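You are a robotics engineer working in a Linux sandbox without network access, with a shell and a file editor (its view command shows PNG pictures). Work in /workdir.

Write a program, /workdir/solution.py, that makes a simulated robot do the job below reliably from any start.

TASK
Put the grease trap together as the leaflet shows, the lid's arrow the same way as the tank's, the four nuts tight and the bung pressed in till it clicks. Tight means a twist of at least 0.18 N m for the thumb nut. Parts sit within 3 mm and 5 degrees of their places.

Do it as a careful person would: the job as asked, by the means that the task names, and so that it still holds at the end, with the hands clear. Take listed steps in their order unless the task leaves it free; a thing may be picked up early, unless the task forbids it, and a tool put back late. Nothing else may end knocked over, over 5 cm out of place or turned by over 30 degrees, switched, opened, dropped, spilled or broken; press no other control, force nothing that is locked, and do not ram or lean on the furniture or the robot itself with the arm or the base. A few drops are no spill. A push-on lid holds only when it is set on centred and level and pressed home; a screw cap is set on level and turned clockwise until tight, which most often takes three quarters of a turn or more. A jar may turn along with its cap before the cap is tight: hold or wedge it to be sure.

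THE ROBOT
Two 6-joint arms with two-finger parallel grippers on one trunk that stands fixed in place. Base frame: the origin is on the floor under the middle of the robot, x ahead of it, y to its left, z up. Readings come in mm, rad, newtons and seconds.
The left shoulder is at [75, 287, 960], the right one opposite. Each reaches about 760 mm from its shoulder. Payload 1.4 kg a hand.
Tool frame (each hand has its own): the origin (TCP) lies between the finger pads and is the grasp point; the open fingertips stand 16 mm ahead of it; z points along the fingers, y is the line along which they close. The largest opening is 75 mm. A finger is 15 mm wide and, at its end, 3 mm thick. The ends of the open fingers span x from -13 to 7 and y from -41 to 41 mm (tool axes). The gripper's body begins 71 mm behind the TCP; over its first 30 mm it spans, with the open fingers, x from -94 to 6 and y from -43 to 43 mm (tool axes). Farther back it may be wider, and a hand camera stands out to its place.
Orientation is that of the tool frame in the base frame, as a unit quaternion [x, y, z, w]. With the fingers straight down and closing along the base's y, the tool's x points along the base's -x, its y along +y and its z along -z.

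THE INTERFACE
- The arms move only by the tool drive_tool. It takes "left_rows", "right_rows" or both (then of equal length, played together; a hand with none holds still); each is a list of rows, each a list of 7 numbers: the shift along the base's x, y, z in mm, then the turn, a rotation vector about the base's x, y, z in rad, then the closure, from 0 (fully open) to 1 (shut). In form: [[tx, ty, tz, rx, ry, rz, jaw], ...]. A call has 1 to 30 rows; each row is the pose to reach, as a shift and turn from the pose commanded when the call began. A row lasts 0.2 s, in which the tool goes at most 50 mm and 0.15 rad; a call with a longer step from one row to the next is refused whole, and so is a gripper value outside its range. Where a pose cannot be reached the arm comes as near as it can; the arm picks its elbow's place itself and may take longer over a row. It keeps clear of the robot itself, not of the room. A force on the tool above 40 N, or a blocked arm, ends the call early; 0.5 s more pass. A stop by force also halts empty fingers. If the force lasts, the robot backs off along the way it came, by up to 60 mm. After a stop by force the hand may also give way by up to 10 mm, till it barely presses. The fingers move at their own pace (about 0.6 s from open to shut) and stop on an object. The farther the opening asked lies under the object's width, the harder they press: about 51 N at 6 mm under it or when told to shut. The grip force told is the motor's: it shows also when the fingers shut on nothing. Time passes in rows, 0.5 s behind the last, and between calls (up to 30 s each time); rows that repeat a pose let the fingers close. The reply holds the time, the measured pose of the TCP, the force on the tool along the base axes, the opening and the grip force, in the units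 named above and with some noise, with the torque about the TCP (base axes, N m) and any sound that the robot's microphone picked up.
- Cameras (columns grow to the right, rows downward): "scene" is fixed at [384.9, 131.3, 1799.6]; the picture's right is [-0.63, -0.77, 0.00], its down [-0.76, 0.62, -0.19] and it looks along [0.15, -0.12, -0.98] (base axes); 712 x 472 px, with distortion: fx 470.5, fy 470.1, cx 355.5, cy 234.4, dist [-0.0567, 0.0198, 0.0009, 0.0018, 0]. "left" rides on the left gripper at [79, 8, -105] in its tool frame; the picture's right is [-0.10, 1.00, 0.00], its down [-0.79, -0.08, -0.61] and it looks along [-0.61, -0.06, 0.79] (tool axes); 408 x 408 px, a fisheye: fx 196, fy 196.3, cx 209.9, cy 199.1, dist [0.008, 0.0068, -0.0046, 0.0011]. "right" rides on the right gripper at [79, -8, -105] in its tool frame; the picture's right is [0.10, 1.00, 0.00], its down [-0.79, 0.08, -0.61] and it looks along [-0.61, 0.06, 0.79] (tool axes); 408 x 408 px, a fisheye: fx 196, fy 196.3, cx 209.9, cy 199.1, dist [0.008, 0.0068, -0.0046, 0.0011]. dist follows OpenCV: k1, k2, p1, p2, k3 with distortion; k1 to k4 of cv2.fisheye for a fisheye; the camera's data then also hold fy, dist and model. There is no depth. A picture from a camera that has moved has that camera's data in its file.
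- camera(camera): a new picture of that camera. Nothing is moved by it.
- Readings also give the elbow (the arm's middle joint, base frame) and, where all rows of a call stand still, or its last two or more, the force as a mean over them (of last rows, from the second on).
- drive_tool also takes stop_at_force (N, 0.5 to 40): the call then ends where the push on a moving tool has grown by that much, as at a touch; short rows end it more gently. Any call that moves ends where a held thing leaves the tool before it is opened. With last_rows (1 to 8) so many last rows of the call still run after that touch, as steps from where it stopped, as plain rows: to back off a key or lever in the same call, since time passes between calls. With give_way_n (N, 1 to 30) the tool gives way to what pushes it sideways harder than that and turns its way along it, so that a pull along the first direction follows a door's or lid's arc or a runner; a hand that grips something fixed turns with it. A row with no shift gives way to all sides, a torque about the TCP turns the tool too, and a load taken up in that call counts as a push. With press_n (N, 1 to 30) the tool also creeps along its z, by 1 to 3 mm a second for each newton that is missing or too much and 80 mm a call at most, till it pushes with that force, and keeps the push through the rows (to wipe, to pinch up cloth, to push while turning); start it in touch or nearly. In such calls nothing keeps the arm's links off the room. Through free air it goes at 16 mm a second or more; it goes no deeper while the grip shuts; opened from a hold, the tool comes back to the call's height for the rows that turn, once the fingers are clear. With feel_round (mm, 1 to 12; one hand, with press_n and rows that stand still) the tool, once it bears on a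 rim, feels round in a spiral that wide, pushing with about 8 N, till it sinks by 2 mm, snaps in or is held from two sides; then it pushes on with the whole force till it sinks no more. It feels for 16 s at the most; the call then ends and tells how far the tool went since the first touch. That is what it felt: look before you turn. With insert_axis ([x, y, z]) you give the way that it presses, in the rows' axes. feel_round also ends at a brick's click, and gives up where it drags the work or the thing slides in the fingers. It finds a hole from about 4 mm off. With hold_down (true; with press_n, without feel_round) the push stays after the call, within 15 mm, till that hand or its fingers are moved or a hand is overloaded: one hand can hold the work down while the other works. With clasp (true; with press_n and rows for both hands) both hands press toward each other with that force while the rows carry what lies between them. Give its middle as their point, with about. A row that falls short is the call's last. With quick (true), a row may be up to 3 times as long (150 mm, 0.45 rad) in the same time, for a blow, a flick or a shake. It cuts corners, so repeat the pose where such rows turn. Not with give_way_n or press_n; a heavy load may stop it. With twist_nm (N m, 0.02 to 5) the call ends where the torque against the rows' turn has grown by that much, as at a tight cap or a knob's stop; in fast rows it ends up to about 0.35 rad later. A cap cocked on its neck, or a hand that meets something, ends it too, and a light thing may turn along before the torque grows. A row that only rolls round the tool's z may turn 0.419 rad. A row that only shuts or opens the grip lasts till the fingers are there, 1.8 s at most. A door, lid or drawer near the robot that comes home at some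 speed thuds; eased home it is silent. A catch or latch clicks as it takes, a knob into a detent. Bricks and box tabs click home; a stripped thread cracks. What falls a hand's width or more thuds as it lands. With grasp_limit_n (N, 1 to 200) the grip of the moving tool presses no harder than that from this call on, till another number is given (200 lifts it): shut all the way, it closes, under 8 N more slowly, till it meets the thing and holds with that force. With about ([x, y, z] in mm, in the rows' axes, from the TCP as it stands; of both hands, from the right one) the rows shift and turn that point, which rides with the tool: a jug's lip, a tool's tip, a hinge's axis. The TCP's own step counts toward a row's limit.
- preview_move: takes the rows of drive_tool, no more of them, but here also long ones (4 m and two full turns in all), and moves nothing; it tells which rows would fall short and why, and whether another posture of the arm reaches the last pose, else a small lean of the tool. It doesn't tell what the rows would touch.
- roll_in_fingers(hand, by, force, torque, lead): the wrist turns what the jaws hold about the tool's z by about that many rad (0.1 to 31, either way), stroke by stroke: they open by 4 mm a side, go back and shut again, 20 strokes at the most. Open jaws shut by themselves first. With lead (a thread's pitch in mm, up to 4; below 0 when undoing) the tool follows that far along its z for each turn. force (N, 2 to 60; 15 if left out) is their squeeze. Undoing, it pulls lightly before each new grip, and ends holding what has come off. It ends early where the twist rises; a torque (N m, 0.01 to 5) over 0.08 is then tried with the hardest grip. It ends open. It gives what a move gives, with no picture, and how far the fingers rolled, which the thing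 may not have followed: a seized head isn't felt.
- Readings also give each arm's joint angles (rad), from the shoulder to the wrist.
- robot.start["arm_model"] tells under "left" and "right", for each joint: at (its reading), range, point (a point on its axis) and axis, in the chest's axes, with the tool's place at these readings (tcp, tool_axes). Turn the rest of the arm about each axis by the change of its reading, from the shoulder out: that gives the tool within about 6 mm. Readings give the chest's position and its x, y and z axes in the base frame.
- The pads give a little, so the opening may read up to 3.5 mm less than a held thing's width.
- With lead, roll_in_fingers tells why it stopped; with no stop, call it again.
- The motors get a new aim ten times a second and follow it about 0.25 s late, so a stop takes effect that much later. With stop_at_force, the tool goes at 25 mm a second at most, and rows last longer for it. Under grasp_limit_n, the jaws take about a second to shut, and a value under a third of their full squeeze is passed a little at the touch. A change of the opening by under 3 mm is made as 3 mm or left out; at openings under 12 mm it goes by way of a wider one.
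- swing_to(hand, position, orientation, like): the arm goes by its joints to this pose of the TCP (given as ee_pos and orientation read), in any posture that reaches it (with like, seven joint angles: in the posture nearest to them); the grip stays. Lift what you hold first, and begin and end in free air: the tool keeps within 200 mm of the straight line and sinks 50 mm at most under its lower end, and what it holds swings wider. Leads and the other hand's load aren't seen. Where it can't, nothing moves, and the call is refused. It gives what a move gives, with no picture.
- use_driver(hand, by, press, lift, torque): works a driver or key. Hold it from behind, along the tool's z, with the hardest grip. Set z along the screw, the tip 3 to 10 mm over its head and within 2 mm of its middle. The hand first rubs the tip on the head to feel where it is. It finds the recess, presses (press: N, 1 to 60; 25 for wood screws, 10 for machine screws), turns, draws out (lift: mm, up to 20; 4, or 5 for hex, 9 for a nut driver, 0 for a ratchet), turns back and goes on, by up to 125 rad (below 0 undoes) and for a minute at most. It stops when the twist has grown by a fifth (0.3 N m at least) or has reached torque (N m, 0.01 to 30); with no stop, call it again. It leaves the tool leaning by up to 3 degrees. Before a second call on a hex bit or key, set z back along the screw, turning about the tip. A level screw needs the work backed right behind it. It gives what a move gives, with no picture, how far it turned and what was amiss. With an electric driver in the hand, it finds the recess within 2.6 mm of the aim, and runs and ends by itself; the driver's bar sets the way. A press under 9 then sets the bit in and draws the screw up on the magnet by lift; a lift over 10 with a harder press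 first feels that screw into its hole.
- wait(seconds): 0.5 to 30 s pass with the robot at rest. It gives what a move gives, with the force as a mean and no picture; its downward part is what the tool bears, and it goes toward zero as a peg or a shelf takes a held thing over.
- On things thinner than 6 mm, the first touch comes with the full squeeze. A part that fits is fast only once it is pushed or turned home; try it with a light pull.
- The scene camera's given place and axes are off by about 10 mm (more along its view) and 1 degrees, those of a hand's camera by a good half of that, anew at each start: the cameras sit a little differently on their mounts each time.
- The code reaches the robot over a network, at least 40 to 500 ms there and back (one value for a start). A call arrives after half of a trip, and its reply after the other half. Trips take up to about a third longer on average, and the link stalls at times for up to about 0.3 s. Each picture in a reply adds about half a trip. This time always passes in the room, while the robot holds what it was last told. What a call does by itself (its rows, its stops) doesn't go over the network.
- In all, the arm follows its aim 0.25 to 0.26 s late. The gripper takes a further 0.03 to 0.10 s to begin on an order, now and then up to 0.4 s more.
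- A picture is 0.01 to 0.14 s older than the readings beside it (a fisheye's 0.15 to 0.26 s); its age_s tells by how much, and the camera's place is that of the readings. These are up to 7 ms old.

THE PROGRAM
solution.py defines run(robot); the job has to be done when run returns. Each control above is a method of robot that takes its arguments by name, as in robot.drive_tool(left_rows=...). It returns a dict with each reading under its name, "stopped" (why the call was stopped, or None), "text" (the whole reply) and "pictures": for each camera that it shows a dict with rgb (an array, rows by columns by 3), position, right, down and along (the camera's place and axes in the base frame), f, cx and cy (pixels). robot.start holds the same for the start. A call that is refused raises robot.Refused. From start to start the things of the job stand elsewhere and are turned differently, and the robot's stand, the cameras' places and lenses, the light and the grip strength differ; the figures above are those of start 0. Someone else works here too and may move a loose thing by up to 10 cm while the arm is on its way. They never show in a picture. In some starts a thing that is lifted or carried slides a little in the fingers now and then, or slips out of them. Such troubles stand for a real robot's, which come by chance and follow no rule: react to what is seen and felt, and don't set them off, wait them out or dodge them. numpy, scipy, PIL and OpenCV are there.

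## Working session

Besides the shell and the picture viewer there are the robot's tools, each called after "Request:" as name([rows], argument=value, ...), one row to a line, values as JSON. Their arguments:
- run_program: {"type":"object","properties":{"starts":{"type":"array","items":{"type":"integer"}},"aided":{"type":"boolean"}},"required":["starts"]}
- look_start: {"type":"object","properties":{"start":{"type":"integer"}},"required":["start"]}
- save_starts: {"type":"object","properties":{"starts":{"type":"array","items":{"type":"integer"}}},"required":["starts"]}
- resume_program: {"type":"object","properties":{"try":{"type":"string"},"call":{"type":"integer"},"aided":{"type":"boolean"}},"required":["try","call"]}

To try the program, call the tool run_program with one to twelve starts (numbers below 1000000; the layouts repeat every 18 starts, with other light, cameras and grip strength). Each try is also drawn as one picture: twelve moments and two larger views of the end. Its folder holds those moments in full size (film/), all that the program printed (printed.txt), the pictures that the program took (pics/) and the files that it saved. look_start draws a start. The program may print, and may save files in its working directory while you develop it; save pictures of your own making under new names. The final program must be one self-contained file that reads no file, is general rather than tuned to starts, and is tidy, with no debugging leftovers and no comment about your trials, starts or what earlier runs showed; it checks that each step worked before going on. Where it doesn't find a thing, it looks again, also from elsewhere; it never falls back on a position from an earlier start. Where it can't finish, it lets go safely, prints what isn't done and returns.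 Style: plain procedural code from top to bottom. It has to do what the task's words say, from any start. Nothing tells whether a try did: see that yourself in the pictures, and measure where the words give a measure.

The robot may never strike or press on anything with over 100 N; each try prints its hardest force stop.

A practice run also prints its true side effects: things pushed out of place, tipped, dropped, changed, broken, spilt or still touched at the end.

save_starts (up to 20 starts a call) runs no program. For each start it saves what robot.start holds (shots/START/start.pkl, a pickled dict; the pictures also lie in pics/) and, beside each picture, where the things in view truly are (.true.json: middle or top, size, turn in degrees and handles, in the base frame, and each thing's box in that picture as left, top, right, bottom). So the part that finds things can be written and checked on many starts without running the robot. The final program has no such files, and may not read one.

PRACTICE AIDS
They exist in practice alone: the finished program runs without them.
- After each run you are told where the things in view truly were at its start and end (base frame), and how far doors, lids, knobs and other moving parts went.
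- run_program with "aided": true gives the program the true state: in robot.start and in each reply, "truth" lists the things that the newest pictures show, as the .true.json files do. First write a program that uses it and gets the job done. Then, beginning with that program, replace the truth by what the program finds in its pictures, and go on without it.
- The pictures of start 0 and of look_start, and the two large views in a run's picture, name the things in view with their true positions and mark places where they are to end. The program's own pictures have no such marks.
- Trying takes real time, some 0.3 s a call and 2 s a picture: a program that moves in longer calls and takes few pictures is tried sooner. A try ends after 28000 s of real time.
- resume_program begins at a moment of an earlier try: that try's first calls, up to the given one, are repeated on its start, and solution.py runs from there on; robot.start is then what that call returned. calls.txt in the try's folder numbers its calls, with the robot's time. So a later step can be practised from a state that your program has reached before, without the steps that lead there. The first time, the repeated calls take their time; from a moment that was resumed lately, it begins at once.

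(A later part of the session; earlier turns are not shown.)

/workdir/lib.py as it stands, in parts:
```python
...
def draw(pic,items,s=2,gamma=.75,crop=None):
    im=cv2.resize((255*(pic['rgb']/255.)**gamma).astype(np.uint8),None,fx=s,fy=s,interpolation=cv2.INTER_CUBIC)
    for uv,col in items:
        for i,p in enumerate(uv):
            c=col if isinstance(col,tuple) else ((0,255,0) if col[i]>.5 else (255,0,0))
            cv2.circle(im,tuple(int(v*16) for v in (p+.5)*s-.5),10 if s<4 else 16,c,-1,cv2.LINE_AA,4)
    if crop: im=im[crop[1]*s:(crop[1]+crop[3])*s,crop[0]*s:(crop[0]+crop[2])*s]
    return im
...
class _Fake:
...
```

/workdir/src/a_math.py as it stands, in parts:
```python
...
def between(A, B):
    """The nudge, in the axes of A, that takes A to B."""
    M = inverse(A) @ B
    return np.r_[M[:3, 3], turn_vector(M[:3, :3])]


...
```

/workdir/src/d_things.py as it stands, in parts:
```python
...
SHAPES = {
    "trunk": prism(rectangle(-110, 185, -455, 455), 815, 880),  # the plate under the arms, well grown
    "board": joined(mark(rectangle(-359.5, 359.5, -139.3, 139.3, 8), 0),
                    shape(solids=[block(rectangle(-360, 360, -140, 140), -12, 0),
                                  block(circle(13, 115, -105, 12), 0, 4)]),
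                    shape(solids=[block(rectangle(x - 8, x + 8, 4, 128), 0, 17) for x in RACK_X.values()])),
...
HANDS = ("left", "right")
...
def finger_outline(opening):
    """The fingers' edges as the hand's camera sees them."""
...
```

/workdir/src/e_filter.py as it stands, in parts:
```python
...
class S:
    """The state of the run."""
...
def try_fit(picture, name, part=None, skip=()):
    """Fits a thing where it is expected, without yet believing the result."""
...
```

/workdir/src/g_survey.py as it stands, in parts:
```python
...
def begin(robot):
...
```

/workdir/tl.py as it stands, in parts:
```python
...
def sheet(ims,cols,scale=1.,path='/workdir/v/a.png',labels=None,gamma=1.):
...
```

View /workdir/v/b.png

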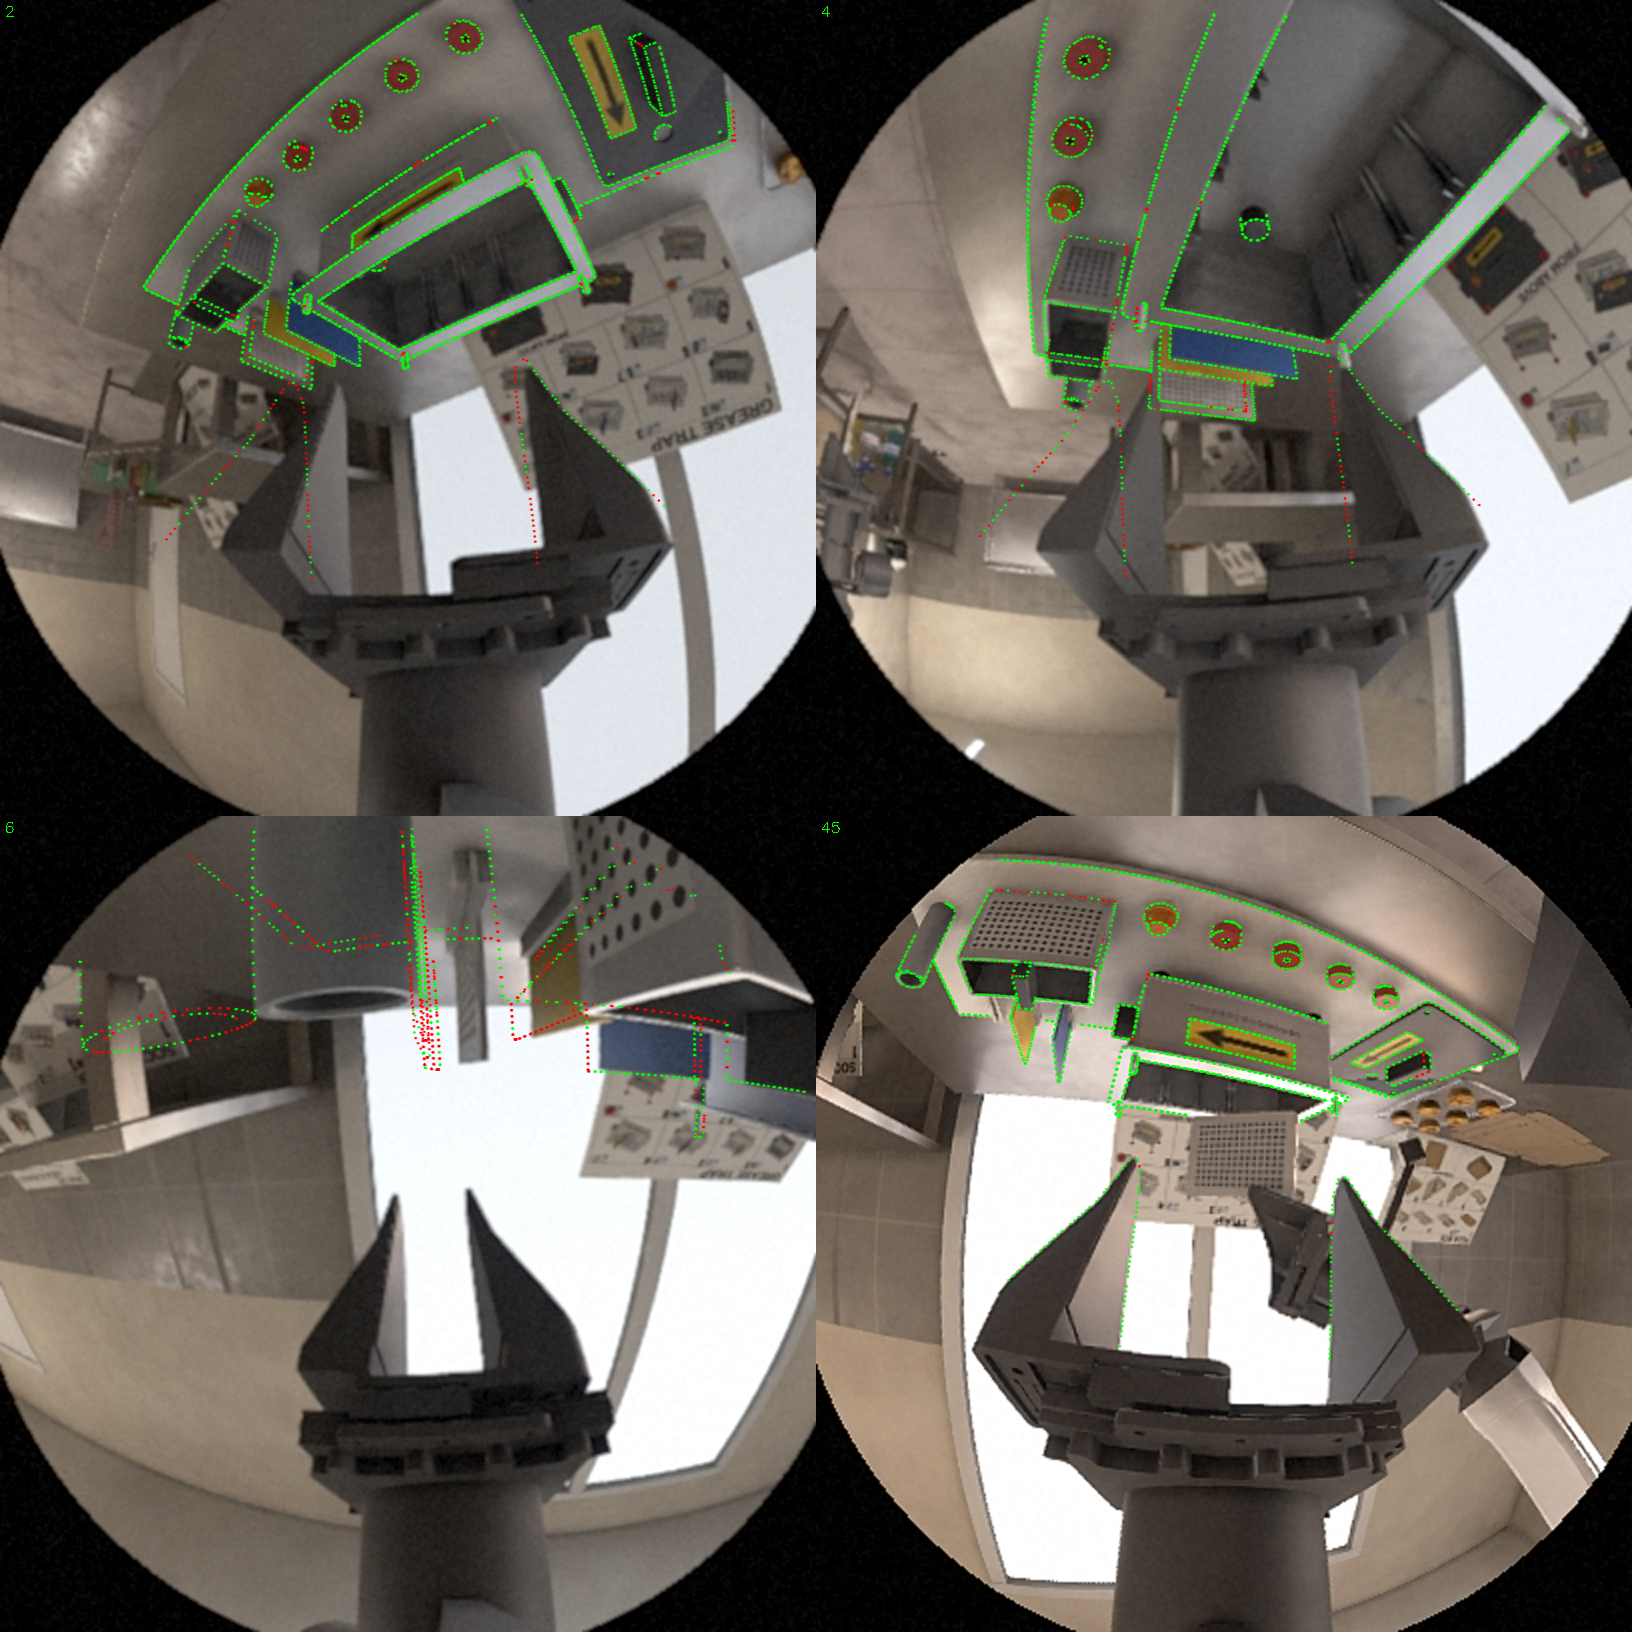

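View /workdir/v/a.png

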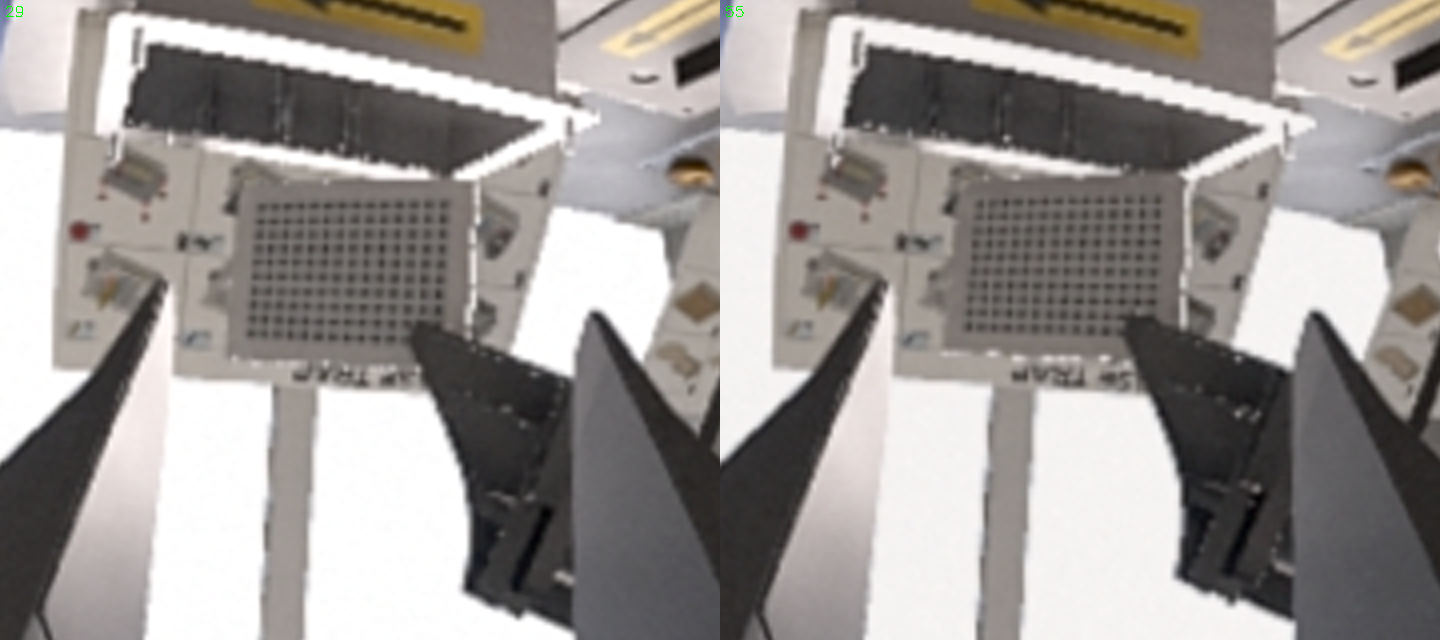

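Request:
save_starts(starts=[195,196,197,198,199,200,201,202,203,204,205,206,140,147,154,173,178,182,194,187])

```text
shots/195: start.pkl, pics/000_scene.true.json, pics/000_right.true.json, pics/000_left.true.json
shots/196: start.pkl, pics/000_scene.true.json, pics/000_right.true.json, pics/000_left.true.json
shots/197: start.pkl, pics/000_scene.true.json, pics/000_right.true.json, pics/000_left.true.json
shots/198: start.pkl, pics/000_scene.true.json, pics/000_right.true.json, pics/000_left.true.json
shots/199: start.pkl, pics/000_scene.true.json, pics/000_right.true.json, pics/000_left.true.json
shots/200: start.pkl, pics/000_scene.true.json, pics/000_right.true.json, pics/000_left.true.json
shots/201: start.pkl, pics/000_scene.true.json, pics/000_right.true.json, pics/000_left.true.json
shots/202: start.pkl, pics/000_scene.true.json, pics/000_right.true.json, pics/000_left.true.json
shots/203: start.pkl, pics/000_scene.true.json, pics/000_right.true.json, pics/000_left.true.json
shots/204: start.pkl, pics/000_scene.true.json, pics/000_right.true.json, pics/000_left.true.json
shots/205: start.pkl, pics/000_scene.true.json, pics/000_right.true.json, pics/000_left.true.json
shots/206: start.pkl, pics/000_scene.true.json, pics/000_right.true.json, pics/000_left.true.json
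shots/140: start.pkl, pics/000_scene.true.json, pics/000_right.true.json, pics/000_left.true.json
shots/147: start.pkl, pics/000_scene.true.json, pics/000_right.true.json, pics/000_left.true.json
shots/154: start.pkl, pics/000_scene.true.json, pics/000_right.true.json, pics/000_left.true.json
shots/173: start.pkl, pics/000_scene.true.json, pics/000_right.true.json, pics/000_left.true.json
shots/178: start.pkl, pics/000_scene.true.json, pics/000_right.true.json, pics/000_left.true.json
shots/182: start.pkl, pics/000_scene.true.json, pics/000_right.true.json, pics/000_left.true.json
shots/194: start.pkl, pics/000_scene.true.json, pics/000_right.true.json, pics/000_left.true.json
shots/187: start.pkl, pics/000_scene.true.json, pics/000_right.true.json, pics/000_left.true.json
```

```bash
cd /workdir && cat > s67.py <<'E'
from lib import *
import os,sys,lib
lib.log=lambda *a:None
ims=[];lab=[]
f0=lib.see_fingers
for n in sorted(int(d) for d in os.listdir('shots') if d.isdigit()):
    lib.see_fingers=lambda p:None
    lib.begin(lib._Fake(n)); st=lib._Fake(n).start
    out=[]
    for h in HANDS:
        pic={**st['pictures'][h],'camera':h}
        r=[]
        for k in range(3):
            fit,seen,H=try_fit(pic,h,finger_outline(S.opening[h]),SHAPES)
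            r.append((fit['match'],fit['score'],between(seen,fit['pose'])))
            if k==0 and (fit['match']<.8): ims.append(draw(pic,[(fit['samples']['uv'],fit['matches'])],1));lab.append('%d %s'%(n,h))
        out.append(' '.join('%.2f/%.0f'%x[:2] for x in r)+' '+str((r[0][2]*(1,1,1,57,57,57)).round(1)))
    print(n,' | '.join(out))
sheet(ims[:12],4,labels=lab[:12])
E
export OMP_NUM_THREADS=1 OPENBLAS_NUM_THREADS=1; python3 s67.py; grep -h "see left left\|see right right" runs/05[89]*/dev.txt runs/06[08]*/dev.txt runs/074*/dev.txt | awk '$7!="" && $6!~/\[/ {print $7}' | sort -n | awk '{a[NR]=$1} END{print NR, a[1],a[int(NR*.01)+1],a[int(NR*.03)],a[int(NR*.1)],a[int(NR*.5)],a[NR]}'
```

```text
0 0.86/47 0.87/47 0.86/47 [ 3.3  4.  -3.7 -0.3 -1.1 -0.2] | 0.85/44 0.85/44 0.85/44 [ 4.6 -1.7 -1.7  0.2 -0.7 -0.5]
1 0.84/38 0.84/38 0.83/38 [-3.4 -7.5  2.4  0.3 -0.4  0.2] | 0.89/51 0.89/51 0.89/51 [  3.    1.6 -13.1  -0.   -0.4   0.1]
2 0.83/38 0.83/38 0.83/38 [-5.4  1.5  3.7 -0.  -0.5 -0.3] | 0.87/51 0.87/51 0.87/51 [ 4.5 -2.1 -3.  -0.2 -0.1  0.1]
3 0.88/47 0.87/47 0.87/47 [ 7.8 -1.9 -2.9  0.3 -0.6 -0.1] | 0.83/37 0.84/38 0.84/38 [-1.1 -1.5  7.4  0.1 -0.2 -0.1]
4 0.87/47 0.87/47 0.87/47 [-0.5  3.8  2.  -0.  -0.3 -0.1] | 0.87/46 0.87/46 0.87/46 [ 0.7  2.2  4.1 -0.1 -0.1 -0.4]
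5 0.88/47 0.88/47 0.88/47 [ 4.  -4.1  2.6 -0.3 -0.8  0.3] | 0.88/48 0.88/47 0.88/47 [-1.1 -5.2 -1.8 -0.  -0.3  0.2]
6 0.86/43 0.86/43 0.86/44 [-0.8  3.7  6.8 -0.4 -0.4  0.1] | 0.88/44 0.87/44 0.88/44 [-9.  -2.2  1.8  0.  -0.7  0. ]
7 0.83/41 0.83/41 0.83/41 [ 1.7  0.  -1.8 -0.2 -0.1  0.2] | 0.86/43 0.86/43 0.86/43 [ 2.1  6.   4.3  0.4 -0.3 -0.2]
8 0.83/39 0.83/39 0.83/39 [-2.6  1.   3.1 -0.1 -0.5  0.3] | 0.89/49 0.89/49 0.89/49 [-3.3 -0.7  3.1  0.1 -0.3 -0.1]
9 0.87/41 0.87/41 0.87/41 [-2.9 -5.2  7.5 -0.7 -0.4  0.4] | 0.80/35 0.81/36 0.81/36 [-7.7 -4.9  3.8  0.1 -0.7  0.3]
10 0.83/38 0.83/37 0.83/37 [ 0.8  6.4  4.4 -0.3 -0.3 -0.1] | 0.88/47 0.89/48 0.88/47 [-7.5  3.4 -0.2  0.1 -0.5 -0.2]
11 0.86/47 0.87/47 0.86/47 [ 4.1  1.2 -1.9  0.3 -0.1 -0.4] | 0.84/41 0.84/41 0.84/41 [-7.  -2.3 -5.8 -0.3 -0.5  0.2]
12 0.89/48 0.88/48 0.88/48 [-1.4  4.6  4.2 -0.7 -0.2  0.3] | 0.87/40 0.86/39 0.86/39 [-5.1 -0.9 13.1  0.2 -0.4 -0. ]
13 0.86/40 0.86/40 0.85/39 [-2.   0.1  6.5  0.3 -0.3 -0.1] | 0.89/53 0.89/53 0.89/53 [ 5.1  1.7 -6.   0.1  0.1 -0.1]
14 0.85/37 0.85/37 0.85/37 [-11.9  -0.8   7.3   0.2  -0.4  -0.3] | 0.86/43 0.86/42 0.86/43 [-3.4 -3.4 -2.5 -0.7 -0.1  0.3]
15 0.81/34 0.81/34 0.81/34 [-2.2  0.1  6.6  0.1 -0.1  0.1] | 0.87/43 0.88/44 0.88/44 [ 0.6  5.8  4.7  0.1 -0.8 -0.3]
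16 0.85/37 0.85/36 0.85/36 [-9.1  0.5  8.  -0.7 -0.5  0.2] | 0.87/45 0.87/44 0.87/44 [-8.3  1.2  4.4  0.1 -0.3 -0.2]
17 0.88/46 0.88/46 0.88/46 [-4.1 -1.6 -4.3 -0.  -0.5 -0.3] | 0.88/47 0.88/47 0.88/47 [-3.2 -2.7 -4.7  0.3 -0.4 -0.6]
140 0.86/40 0.86/39 0.86/39 [-0.6 -3.4  5.3  0.4 -0.4 -0.3] | 0.88/47 0.88/47 0.87/47 [-2.1  2.1  3.2  0.3 -0.1 -0.4]
147 0.82/41 0.82/42 0.83/42 [ 1.9  5.1 -2.  -0.4 -0.6  0.1] | 0.85/40 0.84/39 0.84/39 [ 0.9  0.6  9.5 -0.  -0.3 -0.1]
154 0.87/44 0.87/44 0.87/44 [ 0.1 -3.4 -0.9  0.5 -0.8 -0. ] | 0.89/51 0.89/52 0.89/52 [ 4.3 -4.2 -2.4  0.6 -0.   0.1]
173 0.86/47 0.86/47 0.86/47 [ 5.1 -2.  -8.3 -0.1 -0.3 -0.1] | 0.86/47 0.86/47 0.86/47 [ 1.6 -3.1 -3.  -0.1 -0.4  0.5]
178 0.84/40 0.84/41 0.83/40 [ 3.  -5.4 -2.6  0.4 -0.4 -0.1] | 0.87/46 0.87/46 0.87/46 [ 0.   2.2 -0.4  0.5 -0.2 -0.4]
182 0.83/41 0.83/41 0.83/41 [ 9.7 -5.  -2.5  0.3  0.1  0.1] | 0.88/46 0.88/46 0.88/46 [-2.   0.1  3.7  0.3 -0.  -0.1]
187 0.82/40 0.82/41 0.82/40 [ 5.1  2.2 -7.8  0.  -0.6 -0.1] | 0.89/51 0.89/51 0.89/50 [ 6.4 -2.6 -1.   0.3 -0.3 -0.1]
194 0.83/41 0.83/41 0.83/41 [-0.1 -0.6 -3.  -0.  -0.7 -0.1] | 0.86/38 0.86/38 0.86/38 [-2.2  7.9  9.4 -0.7  0.4 -0.3]
195 0.87/46 0.87/46 0.87/47 [ 4.9  3.5 -3.1  0.4 -0.4 -0.5] | 0.90/55 0.90/55 0.90/56 [ 7.3  0.5 -2.3  0.3  0.1 -0.2]
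196 0.87/47 0.87/47 0.87/47 [ 3.9  2.2  0.9 -0.1 -0.4 -0.2] | 0.87/45 0.87/44 0.87/45 [-0.9  4.1 -4.4  0.9 -0.4 -0.6]
197 0.84/39 0.84/39 0.84/39 [-0.4 -4.4  2.  -0.5 -0.6  0.1] | 0.89/51 0.89/51 0.89/51 [ 7.6  3.4 -7.7 -0.4 -0.4 -0.1]
198 0.88/50 0.87/49 0.88/50 [ 2.4 -5.  -2.7 -0.   0.4  0.1] | 0.87/48 0.87/46 0.87/48 [  7.8  -8.2 -17.4   0.3  -0.4  -0. ]
199 0.88/46 0.88/46 0.88/46 [-1.3  1.7  1.1 -0.2 -0.4  0. ] | 0.86/41 0.86/41 0.86/41 [-10.   -3.1   6.3  -0.4  -0.1   0.3]
200 0.86/45 0.86/45 0.87/45 [-3.2 -4.  -2.5  0.1 -0.8  0. ] | 0.89/52 0.89/52 0.89/52 [  6.5  -8.1 -13.2   0.2  -0.    0.6]
201 0.85/40 0.85/40 0.85/40 [ 2.2  0.6  8.  -0.1 -0.3  0.2] | 0.86/45 0.86/45 0.86/45 [ 0.4  1.8  5.2 -0.1 -0.   0. ]
202 0.82/36 0.81/36 0.82/36 [-4.4  3.1 -1.4 -0.3 -0.4 -0.3] | 0.86/43 0.86/43 0.87/43 [-5.5 -1.5  5.5  0.1  0.1 -0.2]
203 0.86/34 0.86/34 0.86/34 [-18.7  -3.8  12.3   0.1  -0.9  -0.3] | 0.88/46 0.88/46 0.88/46 [-3.   2.9  1.5 -0.7 -0.2  0.2]
204 0.88/47 0.87/47 0.87/47 [ 1.9 -2.6  2.3 -0.3 -0.   0.5] | 0.81/41 0.83/42 0.81/41 [-3.  -5.8 -2.9  0.5 -0.2  0.1]
205 0.85/37 0.85/37 0.85/37 [-0.7 -6.1 11.3  0.5  0.  -0.1] | 0.88/47 0.88/47 0.88/47 [-4.5 -0.4  1.7  0.3  0.3  0.2]
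206 0.64/13 0.81/24 0.61/13 [-4.4 -4.6 -9.4  0.4 -0.8 -0.2] | 0.90/51 0.90/52 0.90/52 [ 0.1 -0.2  2.6 -0.2 -0.1  0.1]
636 0.46 0.79 0.80 0.83 0.87 0.91
```

```bash
cd /workdir && ls && wc -l src/*.py && cat src/e_filter.py
```

```text
ba0.py
build.py
chk.py
dev
e1.py
e2.py
ed1.py
ed2.py
ed3.py
ed4.py
exp
fing.pkl
fing.py
geo.pkl
geo.py
geoF.pkl
kin.py
lay.pkl
lf.sh
lg.sh
lib.py
lq.sh
o0.txt
o1.txt
pics
runs
s1.py
s10.py
s11.py
s12.py
s13.py
s14.py
s15.py
s16.py
s17.py
s18.py
s19.py
s2.py
s20.py
s21.py
s22.py
s23.py
s24.py
s25.py
s26.py
s27.py
s28.py
s29.py
s3.py
s30.py
s31.py
s32.py
s33.py
s34.py
s35.py
s36.py
s37.py
s38.py
s39.py
s4.py
s40.py
s41.py
s42.py
s43.py
s44.py
s45.py
s46.py
s47.py
s48.py
s49.py
s5.py
s50.out
s50.pkl
s50.py
s51.py
s52.py
s53.py
s54.pkl
s54.py
s55.py
s56.pkl
s56.py
s57.py
s58.py
s59.py
s6.py
s60.py
s61.py
s62.py
s63.py
s64.py
s65.py
s66.py
s67.py
s7.py
s7b.py
s8.py
s9.py
shots
show.py
show2.py
solution.py
src
src_ctx10
src_ctx11
src_ctx12
src_ctx13
src_ctx14
src_ctx3
src_ctx4
src_ctx5
src_ctx6
src_ctx7
src_ctx8
src_ctx9
start0
strainer_set.pkl
strainer_set_a.pkl
sub.py
sumr.py
tl.py
tl.sh
v
vis0.py
z1.py
    77 src/a_math.py
   103 src/b_shapes.py
   164 src/c_vision.py
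   215 src/d_things.py
   244 src/e_filter.py
   231 src/f_motion.py
   202 src/g_survey.py
   517 src/h_grip.py
   463 src/i_steps.py
  2216 total

# ---------------------------------------------------------------- what is known, and how well

class S:
    """The state of the run."""


ARM_SIGMA = {"base": np.array([13, 13, 10, .015, .015, .015]), "offset": np.full(6, .05), "gain": np.full(6, .008),
             "sag": np.array([.01, 3, 4, 8, 8, .01]) / 1000, "backlash": np.full(6, .001), "give": np.full(6, .03),
             "play": np.array([1.3, 1.2, 1.3, 2, 2.5, 2.5]) / 1000, "tool": np.array([1, 1, 2, .008, .008, .001]),
             "mount": np.array([4, 4, 6.5, .008, .008, .008])}
JOINT_ERRORS = ("offset", "gain", "sag", "backlash", "give", "play")
MIDDLE_JOINTS = np.array([0, .6, 1.3, .7, 1.57, 0])
SLOTS = {key: slice(6 * k, 6 * k + 6) for k, key in enumerate(
    [(hand, what) for hand in HANDS for what in ARM_SIGMA] + ["scene", *SHAPES])}
GOOD_MATCH = .7
ON_SUPPORT = (2, 2, .3, .2 * DEG, .2 * DEG, 1 * DEG)
SET_DOWN = (3.5, 3.5, .5, .3 * DEG, .3 * DEG, 2 * DEG)


class Trouble(Exception):
    """A step did not work; the text says what went wrong."""


def reset_slot(key, sigma):
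    k = SLOTS[key]
    S.x[k], S.cov[k, :], S.cov[:, k] = 0, 0, 0
    S.cov[k, k] = np.diag(np.square(sigma))


def take_reply(reply):
    """Notes the readings; the play of a joint that has moved is less well known."""
    S.reply = reply
    for hand in HANDS:
        read = pose(reply[hand + "_ee_pos"], Rotation.from_quat(reply[hand + "_orientation"]).as_matrix())
        q = np.array(reply[hand + "_joint angles"])[[0, 1, 3, 4, 5, 6]]
        tool = arm_chain(hand, q)[0]
        trust = np.array([8, 8, 8, 1200, 1200, 1200.])
        gap = np.r_[read[:3, 3] - tool[:3, 3], turn_vector(read[:3, :3] @ tool[:3, :3].T)] * trust
        J = arm_jacobian(hand, q) * trust[:, None]
        q = q + np.linalg.solve(J.T @ J + 1000. ** 2 * np.eye(6), J.T @ gap)
        k, keep = SLOTS[hand, "play"], np.exp(-np.maximum(abs(q - S.q.get(hand, q)) - .001, 0) / .1)
        S.x[k] *= keep
        S.cov[k, :] *= keep[:, None]
        S.cov[:, k] *= keep
        S.cov[k, k] += np.diag((1 - keep ** 2) * ARM_SIGMA["play"] ** 2)
        S.q[hand], S.opening[hand] = q, reply[hand + "_opening"]
        S.read[hand] = read
        S.aim.setdefault(hand, read)
        S.lag[hand] = trailing(hand)


def held_by(hand):
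    return next((name for name, parent in S.parent.items() if parent == hand), None)


def load_torque(hand, q):
    """Joint torques (N m) from the weight of what the hand carries."""
    name = held_by(hand)
    if name is None:
        return np.zeros(6)
    middle = apply(arm_chain(hand, q)[0], local_pose(name)[:3, 3])
    return -WEIGHT[name] / 1000 * arm_jacobian(hand, q, middle)[2]


def trailing(hand):
    """How far each joint trails its command, beyond what the load explains."""
    return arm_joints(hand, S.aim[hand])[0] - S.q[hand] + load_torque(hand, S.q[hand]) / STIFFNESS


def joint_error(hand, q, x, lag):
    """How far the true joint angles lie from the readings q, while the joints trail their commands by the lag."""
    offset, gain, sag, backlash, give, play = (x[SLOTS[hand, what]] for what in JOINT_ERRORS)
    torque = own_weight_torque(hand, q) + load_torque(hand, q)
    return offset + gain * (q - MIDDLE_JOINTS) + sag * torque + backlash * np.tanh(lag / .003) + give * lag + play


def base_error(hand, x):
    return pose(shoulder(hand)) @ nudge(x[SLOTS[hand, "base"]]) @ pose(-shoulder(hand))


def true_joints(hand, tool):
    """The true joint angles and the arm's stretch for a true pose of the tool."""
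    tool = inverse(base_error(hand, S.x)) @ tool @ inverse(nudge(S.x[SLOTS[hand, "tool"]]))
    return arm_joints(hand, tool, .26)


def local_pose(name, x=None):
    return S.base[name] @ nudge((S.x if x is None else x)[SLOTS[name]])


def where(name, x=None):
    """The true pose, in the base frame, of a thing or of a hand's tool."""
    x = S.x if x is None else x
    if name in HANDS:
        q = S.q[name] + joint_error(name, S.q[name], x, S.lag[name])
        return base_error(name, x) @ arm_chain(name, q)[0] @ nudge(x[SLOTS[name, "tool"]])
    parent = S.parent[name]
    return local_pose(name, x) if parent is None else where(parent, x) @ local_pose(name, x)


def camera_at(camera, x=None):
    x = S.x if x is None else x
    if camera == "scene":
        return S.base["scene"] @ nudge(x[SLOTS["scene"]])
    return where(camera, x) @ S.base[camera] @ nudge(x[SLOTS[camera, "mount"]])


def put(name, parent, world_pose, sigma=ON_SUPPORT):
    """Notes that a thing now stands on, or is held by, the parent."""
    base = world_pose if parent is None else inverse(where(parent)) @ world_pose
    S.parent[name], S.base[name] = parent, base
    reset_slot(name, sigma)


def loosen(name, sigma, frame=np.eye(4)):
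    """Allows that a thing has shifted since it was last seen; sigma is meant in the given frame of the thing."""
    R = frame[:3, :3]
    A = np.block([[R, np.cross(frame[:3, 3], R.T).T], [np.zeros((3, 3)), R]]) * sigma
    S.cov[SLOTS[name], SLOTS[name]] += A @ A.T


def linearise(camera, name, x):
    """The pose of a thing in a camera's frame, and how it changes with the state."""
    keys, link = ["scene"] if camera == "scene" else [(camera, what) for what in ARM_SIGMA], name
    while link is not None:
        keys += [(link, what) for what in ARM_SIGMA] if link in HANDS else [link]
        link = S.parent.get(link)
    seen = inverse(camera_at(camera, x)) @ where(name, x)
    H = np.zeros((6, len(x)))
    for i in {i for key in keys for i in range(SLOTS[key].start, SLOTS[key].stop)}:
        shifted = x.copy()
        shifted[i] += 1e-5
        H[:, i] = between(seen, inverse(camera_at(camera, shifted)) @ where(name, shifted)) / 1e-5
    return seen, H


def absorb(camera, name, fit, seen, H, doubt=1):
    """Kalman update by one fit, which is never trusted beyond a small floor."""
    floor = np.diag(np.square([.25, .25, .25, .002, .002, .002])) * doubt ** 2
    soften = np.linalg.inv(np.eye(6) + fit["information"] @ floor)
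    information, pull = soften @ fit["information"], soften @ fit["pull"]
    x = S.x
    for again in (True, False):
        gain = S.cov @ H.T @ np.linalg.inv(np.eye(6) + information @ H @ S.cov @ H.T)
        away = between(seen, fit["pose"])
        x = S.x + gain @ (information @ (away + H @ (x - S.x)) + pull)
        if not again or np.linalg.norm(away[3:]) < .02:
            break
        seen, H = linearise(camera, name, x)
    S.x, S.cov = x, S.cov - gain @ information @ H @ S.cov
    S.cov = (S.cov + S.cov.T) / 2


# ---------------------------------------------------------------- looking

def snapshot(camera):
    """A picture; if a hand's camera has crept on since the last readings, another one after a pause."""
    for _ in range(3):
        picture = {**S.robot.camera(camera=camera)["pictures"][camera], "camera": camera}
        if camera == "scene":
            break
        mount = inverse(S.read[camera]) @ camera_pose(picture)
        crept = size_of(between(S.mount[camera], mount), 200)
        S.mount[camera] = S.mount[camera] @ nudge(between(S.mount[camera], mount) * (.3 if crept < 2.5 else .05))
        if crept < 1.6:
            break
        log("crept", float(crept))  #dev
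        take_reply(S.robot.wait(seconds=.5))
    return picture


def blockers(camera, skip):
    """The solids, in the camera's frame, of the hand and of all things but the skipped ones.

    A carried thing is grown a little, so that its outline is not taken for an edge that lies just behind it."""
    eye = camera_at(camera)
    solids = [(planes - (0, 0, 0, 1.2 * (S.parent[name] in HANDS))) @ inverse(where(name)) @ eye
              for name in S.parent if name not in (*skip, "trunk") for planes in SHAPES[name]["solids"]]
    if camera == "scene":
        solids += [planes @ eye for hand in HANDS for planes in arm_solids(hand, S.q[hand])]
    elif camera not in skip:
        solids += [planes @ inverse(where(camera)) @ eye for planes in gripper_solids(S.opening[camera])]
    return solids


def try_fit(picture, name, part=None, skip=()):
    """Fits a thing where it is expected, without yet believing the result."""
    camera = picture["camera"]
    seen, H = linearise(camera, name, S.x)
    cov = H @ S.cov @ H.T + np.diag(np.square([.3, .3, .3, .002, .002, .002]))
    if name == "tank" and S.closed:
        part, skip = CLOSED_TANK, ["lid"]
    if name == "strainer" and S.parent[name] == "tank":
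        part = STRAINER_IN_TANK
    fit = fit_shape(picture, part or SHAPES[name], seen, cov, blockers(camera, (name, *skip)))
    return fit, seen, H


def see(picture, name, part=None, skip=(), least=.55, doubt=1):
    """Updates the state from a thing in a picture.  True if it is there, None if too little of it could show."""
    fit, seen, H = try_fit(picture, name, part, skip)
    if fit is None or name == "tank" and S.parent["lid"] in HANDS and fit["count"] < 45:
        return None
    if fit["match"] < least:
        return False
    absorb(picture["camera"], name, fit, seen, H, doubt)
    return True


def see_again(picture, name, **how):
    """Like see, but if a thing fits poorly, allows for more play in the arm and tries again."""
    found = see(picture, name, least=GOOD_MATCH, **how)
    if found is False:
        if picture["camera"] in HANDS:
            k = SLOTS[picture["camera"], "play"]
            S.cov[k, k] += np.diag(np.square(3 * ARM_SIGMA["play"]))
        found = see(picture, name, least=.6, **how)
    return found


def see_kit(picture):
    """Gets a camera's bearings, roughly from the board and all on it as one shape, then from the board's edges."""
    to_board = inverse(where("board"))
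    places = {name: to_board @ where(name) for name in BOARD_PLACE if S.parent[name] not in HANDS}
    see_again(picture, "board", part=kit_shape(places), skip=["board", *places], doubt=3)
    see(picture, "board", least=GOOD_MATCH)


def see_fingers(picture):
    hand = picture["camera"]
    return see(picture, hand, finger_outline(S.opening[hand]), skip=SHAPES)


def look(hand, *names):
    """Takes a picture with a hand's camera and fits the named things; tells which were found."""
    picture = snapshot(hand)
    found = {name: see_kit(picture) if name == "board" else see_again(picture, name) if name == "tank"
             else see(picture, name) for name in names}
    if held_by(hand) is None and S.opening[hand] > 35 and S.finger_looks[hand] < 6:
        S.finger_looks[hand] += bool(see_fingers(picture))
    S.picture = picture
    return found
```

```bash
cd /workdir && cat src/g_survey.py && cat s67.py
```

```text
# ---------------------------------------------------------------- finding the kit

def begin(robot):
    S.robot, S.x, S.cov = robot, np.zeros(6 * len(SLOTS)), np.zeros((6 * len(SLOTS),) * 2)
    S.q, S.lag, S.opening, S.aim, S.read, S.mount, S.parent = {}, {}, {}, {}, {}, {}, {}
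    S.finger_looks, S.working, S.oriented = {hand: 0 for hand in HANDS}, None, []
    S.first_axes, S.blocked, S.jaws, S.closed = {}, [], dict(JAWS), False
    take_reply(robot.start)
    S.jaw = {hand: closure(S.opening[hand]) for hand in HANDS}
    pictures = {camera: {**picture, "camera": camera} for camera, picture in robot.start["pictures"].items()}
    S.base = {"scene": camera_pose(pictures["scene"])}
    reset_slot("scene", (8, 8, 15, .015, .015, .015))
    put("trunk", None, np.eye(4), np.zeros(6))
    for hand in HANDS:
        for what, sigma in ARM_SIGMA.items():
            reset_slot((hand, what), sigma)
        S.x[SLOTS[hand, "backlash"]] = np.array([-2.3, -.9, -.4, -.4, -.5, -.5]) / 1000
        S.x[SLOTS[hand, "give"]] = -.05
        S.base[hand] = S.mount[hand] = inverse(S.aim[hand]) @ camera_pose(pictures[hand])
        see_fingers(pictures[hand])
    return pictures["scene"]


def colour_maps(picture):
    """How red, orange, yellow and blue each pixel is, from 0 to 1, whatever the light."""
    r, g, b = np.moveaxis(np.log(cv2.GaussianBlur(picture["rgb"], (0, 0), .7).astype(np.float32) + 12), 2, 0)
    warm, cool = r - g - np.median(r - g), g - b - np.median(g - b)
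    maps = {RED: (warm - 1.3 * abs(cool) - .15) / .25, ORANGE: np.minimum(warm - .15, cool - .25) / .15,
            YELLOW: (cool - 1.5 * abs(warm - .1) - .3) / .25, BLUE: np.minimum(-warm - .1, -cool - .15) / .15}
    return {colour: np.clip(m, 0, 1) for colour, m in maps.items()}


def board_guesses(picture, height):
    """Poses of the board that put the coloured parts on the picture's coloured patches, best first."""
    maps, to_camera, cell = colour_maps(picture), inverse(camera_at("scene")), 5
    x, y = np.meshgrid(np.arange(-100, 1200, cell), np.arange(-1000, 1000, cell), indexing="ij")
    spots = [(RED, nut, (0, 0, 16)) for nut in NUTS] + [
        (ORANGE, "bung", (0, 0, 16)), (YELLOW, "lid", (-40, -45, 6)), (YELLOW, "lid", (40, -45, 6)),
        (YELLOW, "weir", (0, 0, 60)), (BLUE, "baffle", (0, -35, 75)), (BLUE, "baffle", (0, 35, 75))]
    layers = []
    for colour, name, point in spots:
        spot = apply(BOARD_PLACE[name], point)
        uv = project(picture, apply(to_camera, np.stack([x, y, np.full(x.shape, height + spot[2])], -1)))
        layer = cv2.remap(cv2.dilate(maps[colour], np.ones((3, 3))), uv.astype(np.float32), None, cv2.INTER_LINEAR)
        layers.append((spot, cv2.GaussianBlur(layer, (0, 0), 1.2)))
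    guesses = []
    for yaw in np.arange(0, 360, 2) * DEG:
        total = 0
        for spot, layer in layers:
            shift = rot_z(yaw) @ spot / cell
            total = total + cv2.warpAffine(layer, np.array([[1, 0, -shift[1]], [0, 1, -shift[0]]]), layer.shape[::-1])
        k = np.argmax(total)
        guesses.append((total.flat[k], pose((x.flat[k], y.flat[k], height), rot_z(yaw))))
    best = []
    for score, M in sorted(guesses, key=lambda guess: -guess[0]):
        if all(np.linalg.norm(between(M, other) * (1, 1, 1, 0, 0, 300)) > 60 for other in best):
            best.append(M)
    return best[:3]


def find_board(picture):
    """Finds the board with its parts in a picture of the scene camera."""
    kit, sigma, fits = kit_shape(BOARD_PLACE), (12, 12, 20, .1 * DEG, .1 * DEG, 2.5 * DEG), []
    for guess in board_guesses(picture, 750):
        put("board", None, guess, sigma)
        fit = try_fit(picture, "board", kit)[0]
        fits += [(fit["score"], guess)] if fit else []
    if not fits:
        return False
    put("board", None, max(fits, key=lambda fit: fit[0])[1], sigma)
    if not see(picture, "board", kit, least=.5):
        return False
    for name, place in BOARD_PLACE.items():
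        put(name, "board", where("board") @ place)
    S.table = where("board")[2, 3] - TABLE_BELOW_BOARD
    return True



# ---------------------------------------------------------------- finding a thing that is not where it was

ROUND = ["pipe", "bung", *NUTS]


def ground(point):
    """The height of the board, or else of the table, under a point."""
    x, y, _ = apply(inverse(where("board")), point)
    on_board = abs(x) < 360 and abs(y) < 140
    return apply(where("board"), (x, y, 0 if on_board else -TABLE_BELOW_BOARD))[2]


def on_ground(point, turn):
    """The pose of a thing that stands upright on the board or the table under a point."""
    board = where("board")[:3, :3]
    return pose((*point[:2], ground(point)), board @ rot_z(turn - heading(board[:, 0])))


def edge_layer(picture, x, y, z):
    """The picture's colour gradients as they would lie on a level plane."""
    X = apply(inverse(camera_at(picture["camera"])), np.stack([x, y, np.full(x.shape, z)], -1))
    uv = project(picture, X)
    flat = cv2.remap(picture["rgb"], uv.astype(np.float32), None, cv2.INTER_LINEAR).astype(np.float32)
    inside = in_picture(picture, X, uv)[..., None]
    return [cv2.Sobel(flat, -1, *order) / 8 * inside for order in ((0, 1), (1, 0))]


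def edge_response(layer, angle, colour):
    """Where the layer has an edge that faces the given way, from 0 to 1."""
    c, s = np.cos(angle), np.sin(angle)
    across, along = c * layer[0] + s * layer[1], c * layer[1] - s * layer[0]
    e = np.maximum(-across @ colour, 0) if any(colour) else np.linalg.norm(across, axis=2)
    e = np.maximum(e - np.linalg.norm(along, axis=2), 0).astype(np.float32)
    return cv2.dilate(e * e / (e * e + 5 ** 2), np.ones((3, 3)))


def scan(picture, name, radius):
    """Upright poses round the last known place that put the thing's upper edges on edges of the picture."""
    edges = SHAPES[name]["edges"]
    edges = edges[edges[:, 8] > .9]
    edges = edges[::len(edges) // 90 + 1]
    centre, size, cell = where(name)[:3, 3], np.hypot(edges[:, 0], edges[:, 1]).max(), 2
    inner, border = int(radius / cell), int(size / cell) + 2
    x, y = centre[:2, None, None] + cell * np.mgrid[-inner - border:inner + border, -inner - border:inner + border]
    turns = heading(where(name)[:3, 0]) + (np.zeros(1) if name in ROUND else np.arange(-90 * DEG, 90 * DEG, 5 / size))
    guesses = []
    for height in {round(ground(centre + (*shift, 0))) for shift in [(0, 0), *circle(radius, sides=8)]}:
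        layers, responses = {z: edge_layer(picture, x, y, height + z) for z in set(edges[:, 2].round())}, {}
        best, best_turn = np.zeros((2, 2 * inner, 2 * inner))
        for turn in turns:
            total = 0
            for e in placed(pose(R=rot_z(turn)), shape([edges]))["edges"]:
                key = round(e[2]), round(heading(e[9:12]) / (15 * DEG)) % 24, tuple(e[16:19])
                if key not in responses:
                    responses[key] = edge_response(layers[key[0]], key[1] * 15 * DEG, key[2])
                i, j = border + np.rint(e[:2] / cell).astype(int)
                total = total + responses[key][i:i + 2 * inner, j:j + 2 * inner]
            best_turn[total > best], best = turn, np.maximum(best, total)
        best = cv2.GaussianBlur(best, (0, 0), .7)
        for i, j in np.argwhere((best == cv2.dilate(best, np.ones((7, 7)))) & (best > .3 * len(edges))):
            spot = (x[i + border, j + border], y[i + border, j + border], height)
            guesses.append((best[i, j], pose(spot, rot_z(best_turn[i, j]))))
    scene, points = obstacles(name, *riders(name)), edges[:, :3] * (1, 1, .7)
    guesses = [M for _, M in sorted(guesses, key=lambda guess: -guess[0])[:40] if abs(ground(M[:3, 3]) - M[2, 3]) < 4]
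    return [M for M in guesses if distance(apply(M, points), scene) > 3][:6]


def riders(name):
    return [other for other, parent in S.parent.items() if parent == name]


def best_guess(picture, name, parent, guesses, sigma, least, lowest):
    """Notes a thing at the guessed pose that fits best, if any has the least match and the lowest score."""
    known, trials = (S.parent[name], S.base[name], S.x.copy(), S.cov.copy()), []
    for guess in guesses:
        put(name, parent, guess, sigma)
        fit = try_fit(picture, name)[0]
        log("  guess", name, guess[:3, 3], heading(guess[:3, 0]) / DEG, *((fit["count"], float(fit["match"]), float(fit["score"])) if fit else ()))  #dev
        if fit and fit["match"] > least and fit["score"] > lowest and fit["count"] > 11:
            trials.append((fit["score"], guess))
        S.parent[name], S.base[name], S.x, S.cov = known[0], known[1], known[2].copy(), known[3].copy()
    if trials:
        put(name, parent, max(trials, key=lambda trial: trial[0])[1], sigma)
        see(picture, name)
    return bool(trials)


def search(picture, name, radius, rival=None):
    """Searches a picture for a thing round its last known place, and notes it where it fits better than the rival."""
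    least, lowest = (max(GOOD_MATCH, rival["match"] + .1), rival["score"]) if rival else (GOOD_MATCH, 0)
    guesses = [] if name in SLOT_X else scan(picture, name, radius)
    return best_guess(picture, name, "board", guesses, SET_DOWN, least, lowest)


def find(picture, name):
    """Like see, but a thing that fits poorly where it was is searched for round there."""
    fit = try_fit(picture, name)[0]
    if fit and fit["match"] < GOOD_MATCH and S.parent[name] == "board" and search(picture, name, 130, fit):
        return True
    return see(picture, name)


def seek(hand, name):
    """Looks for a thing from above, from several places, and last with the scene camera."""
    centre = where(name)[:3, 3] * (1, 1, 0) + (S.table + 270) * UP
    bearing = heading(centre - shoulder(hand))
    for shift, turn in [((-40, 0), 0), ((-60, 90), -.5), ((-60, -90), .5), ((-160, 0), 0), (None, 0)]:
        if shift is None:
            park(hand)
            picture = snapshot("scene")
        else:
            spot = centre + rot_z(bearing) @ (*shift, 0)
            outward = (spot - shoulder(hand)) * (1, 1, 0)
            spot += unit(outward) * (np.clip(np.linalg.norm(outward), 250, 560) - np.linalg.norm(outward))
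            travel(hand, leaned_into_reach(hand, pose(spot, tool_axes(bearing + turn, 30 * DEG))))
            picture = snapshot(hand)
        see_kit(picture)
        if name != "tank":
            find(picture, "tank")
        if see(picture, name, least=GOOD_MATCH - .1 * (name in SLOT_X)) or search(picture, name, 160 if shift else 300):
            return
    raise Trouble(f"the {name} is not to be seen")
from lib import *
import os,sys,lib
lib.log=lambda *a:None
ims=[];lab=[]
f0=lib.see_fingers
for n in sorted(int(d) for d in os.listdir('shots') if d.isdigit()):
    lib.see_fingers=lambda p:None
    lib.begin(lib._Fake(n)); st=lib._Fake(n).start
    out=[]
    for h in HANDS:
        pic={**st['pictures'][h],'camera':h}
        r=[]
        for k in range(3):
            fit,seen,H=try_fit(pic,h,finger_outline(S.opening[h]),SHAPES)
            r.append((fit['match'],fit['score'],between(seen,fit['pose'])))
            if k==0 and (fit['match']<.8): ims.append(draw(pic,[(fit['samples']['uv'],fit['matches'])],1));lab.append('%d %s'%(n,h))
        out.append(' '.join('%.2f/%.0f'%x[:2] for x in r)+' '+str((r[0][2]*(1,1,1,57,57,57)).round(1)))
    print(n,' | '.join(out))
sheet(ims[:12],4,labels=lab[:12])
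```

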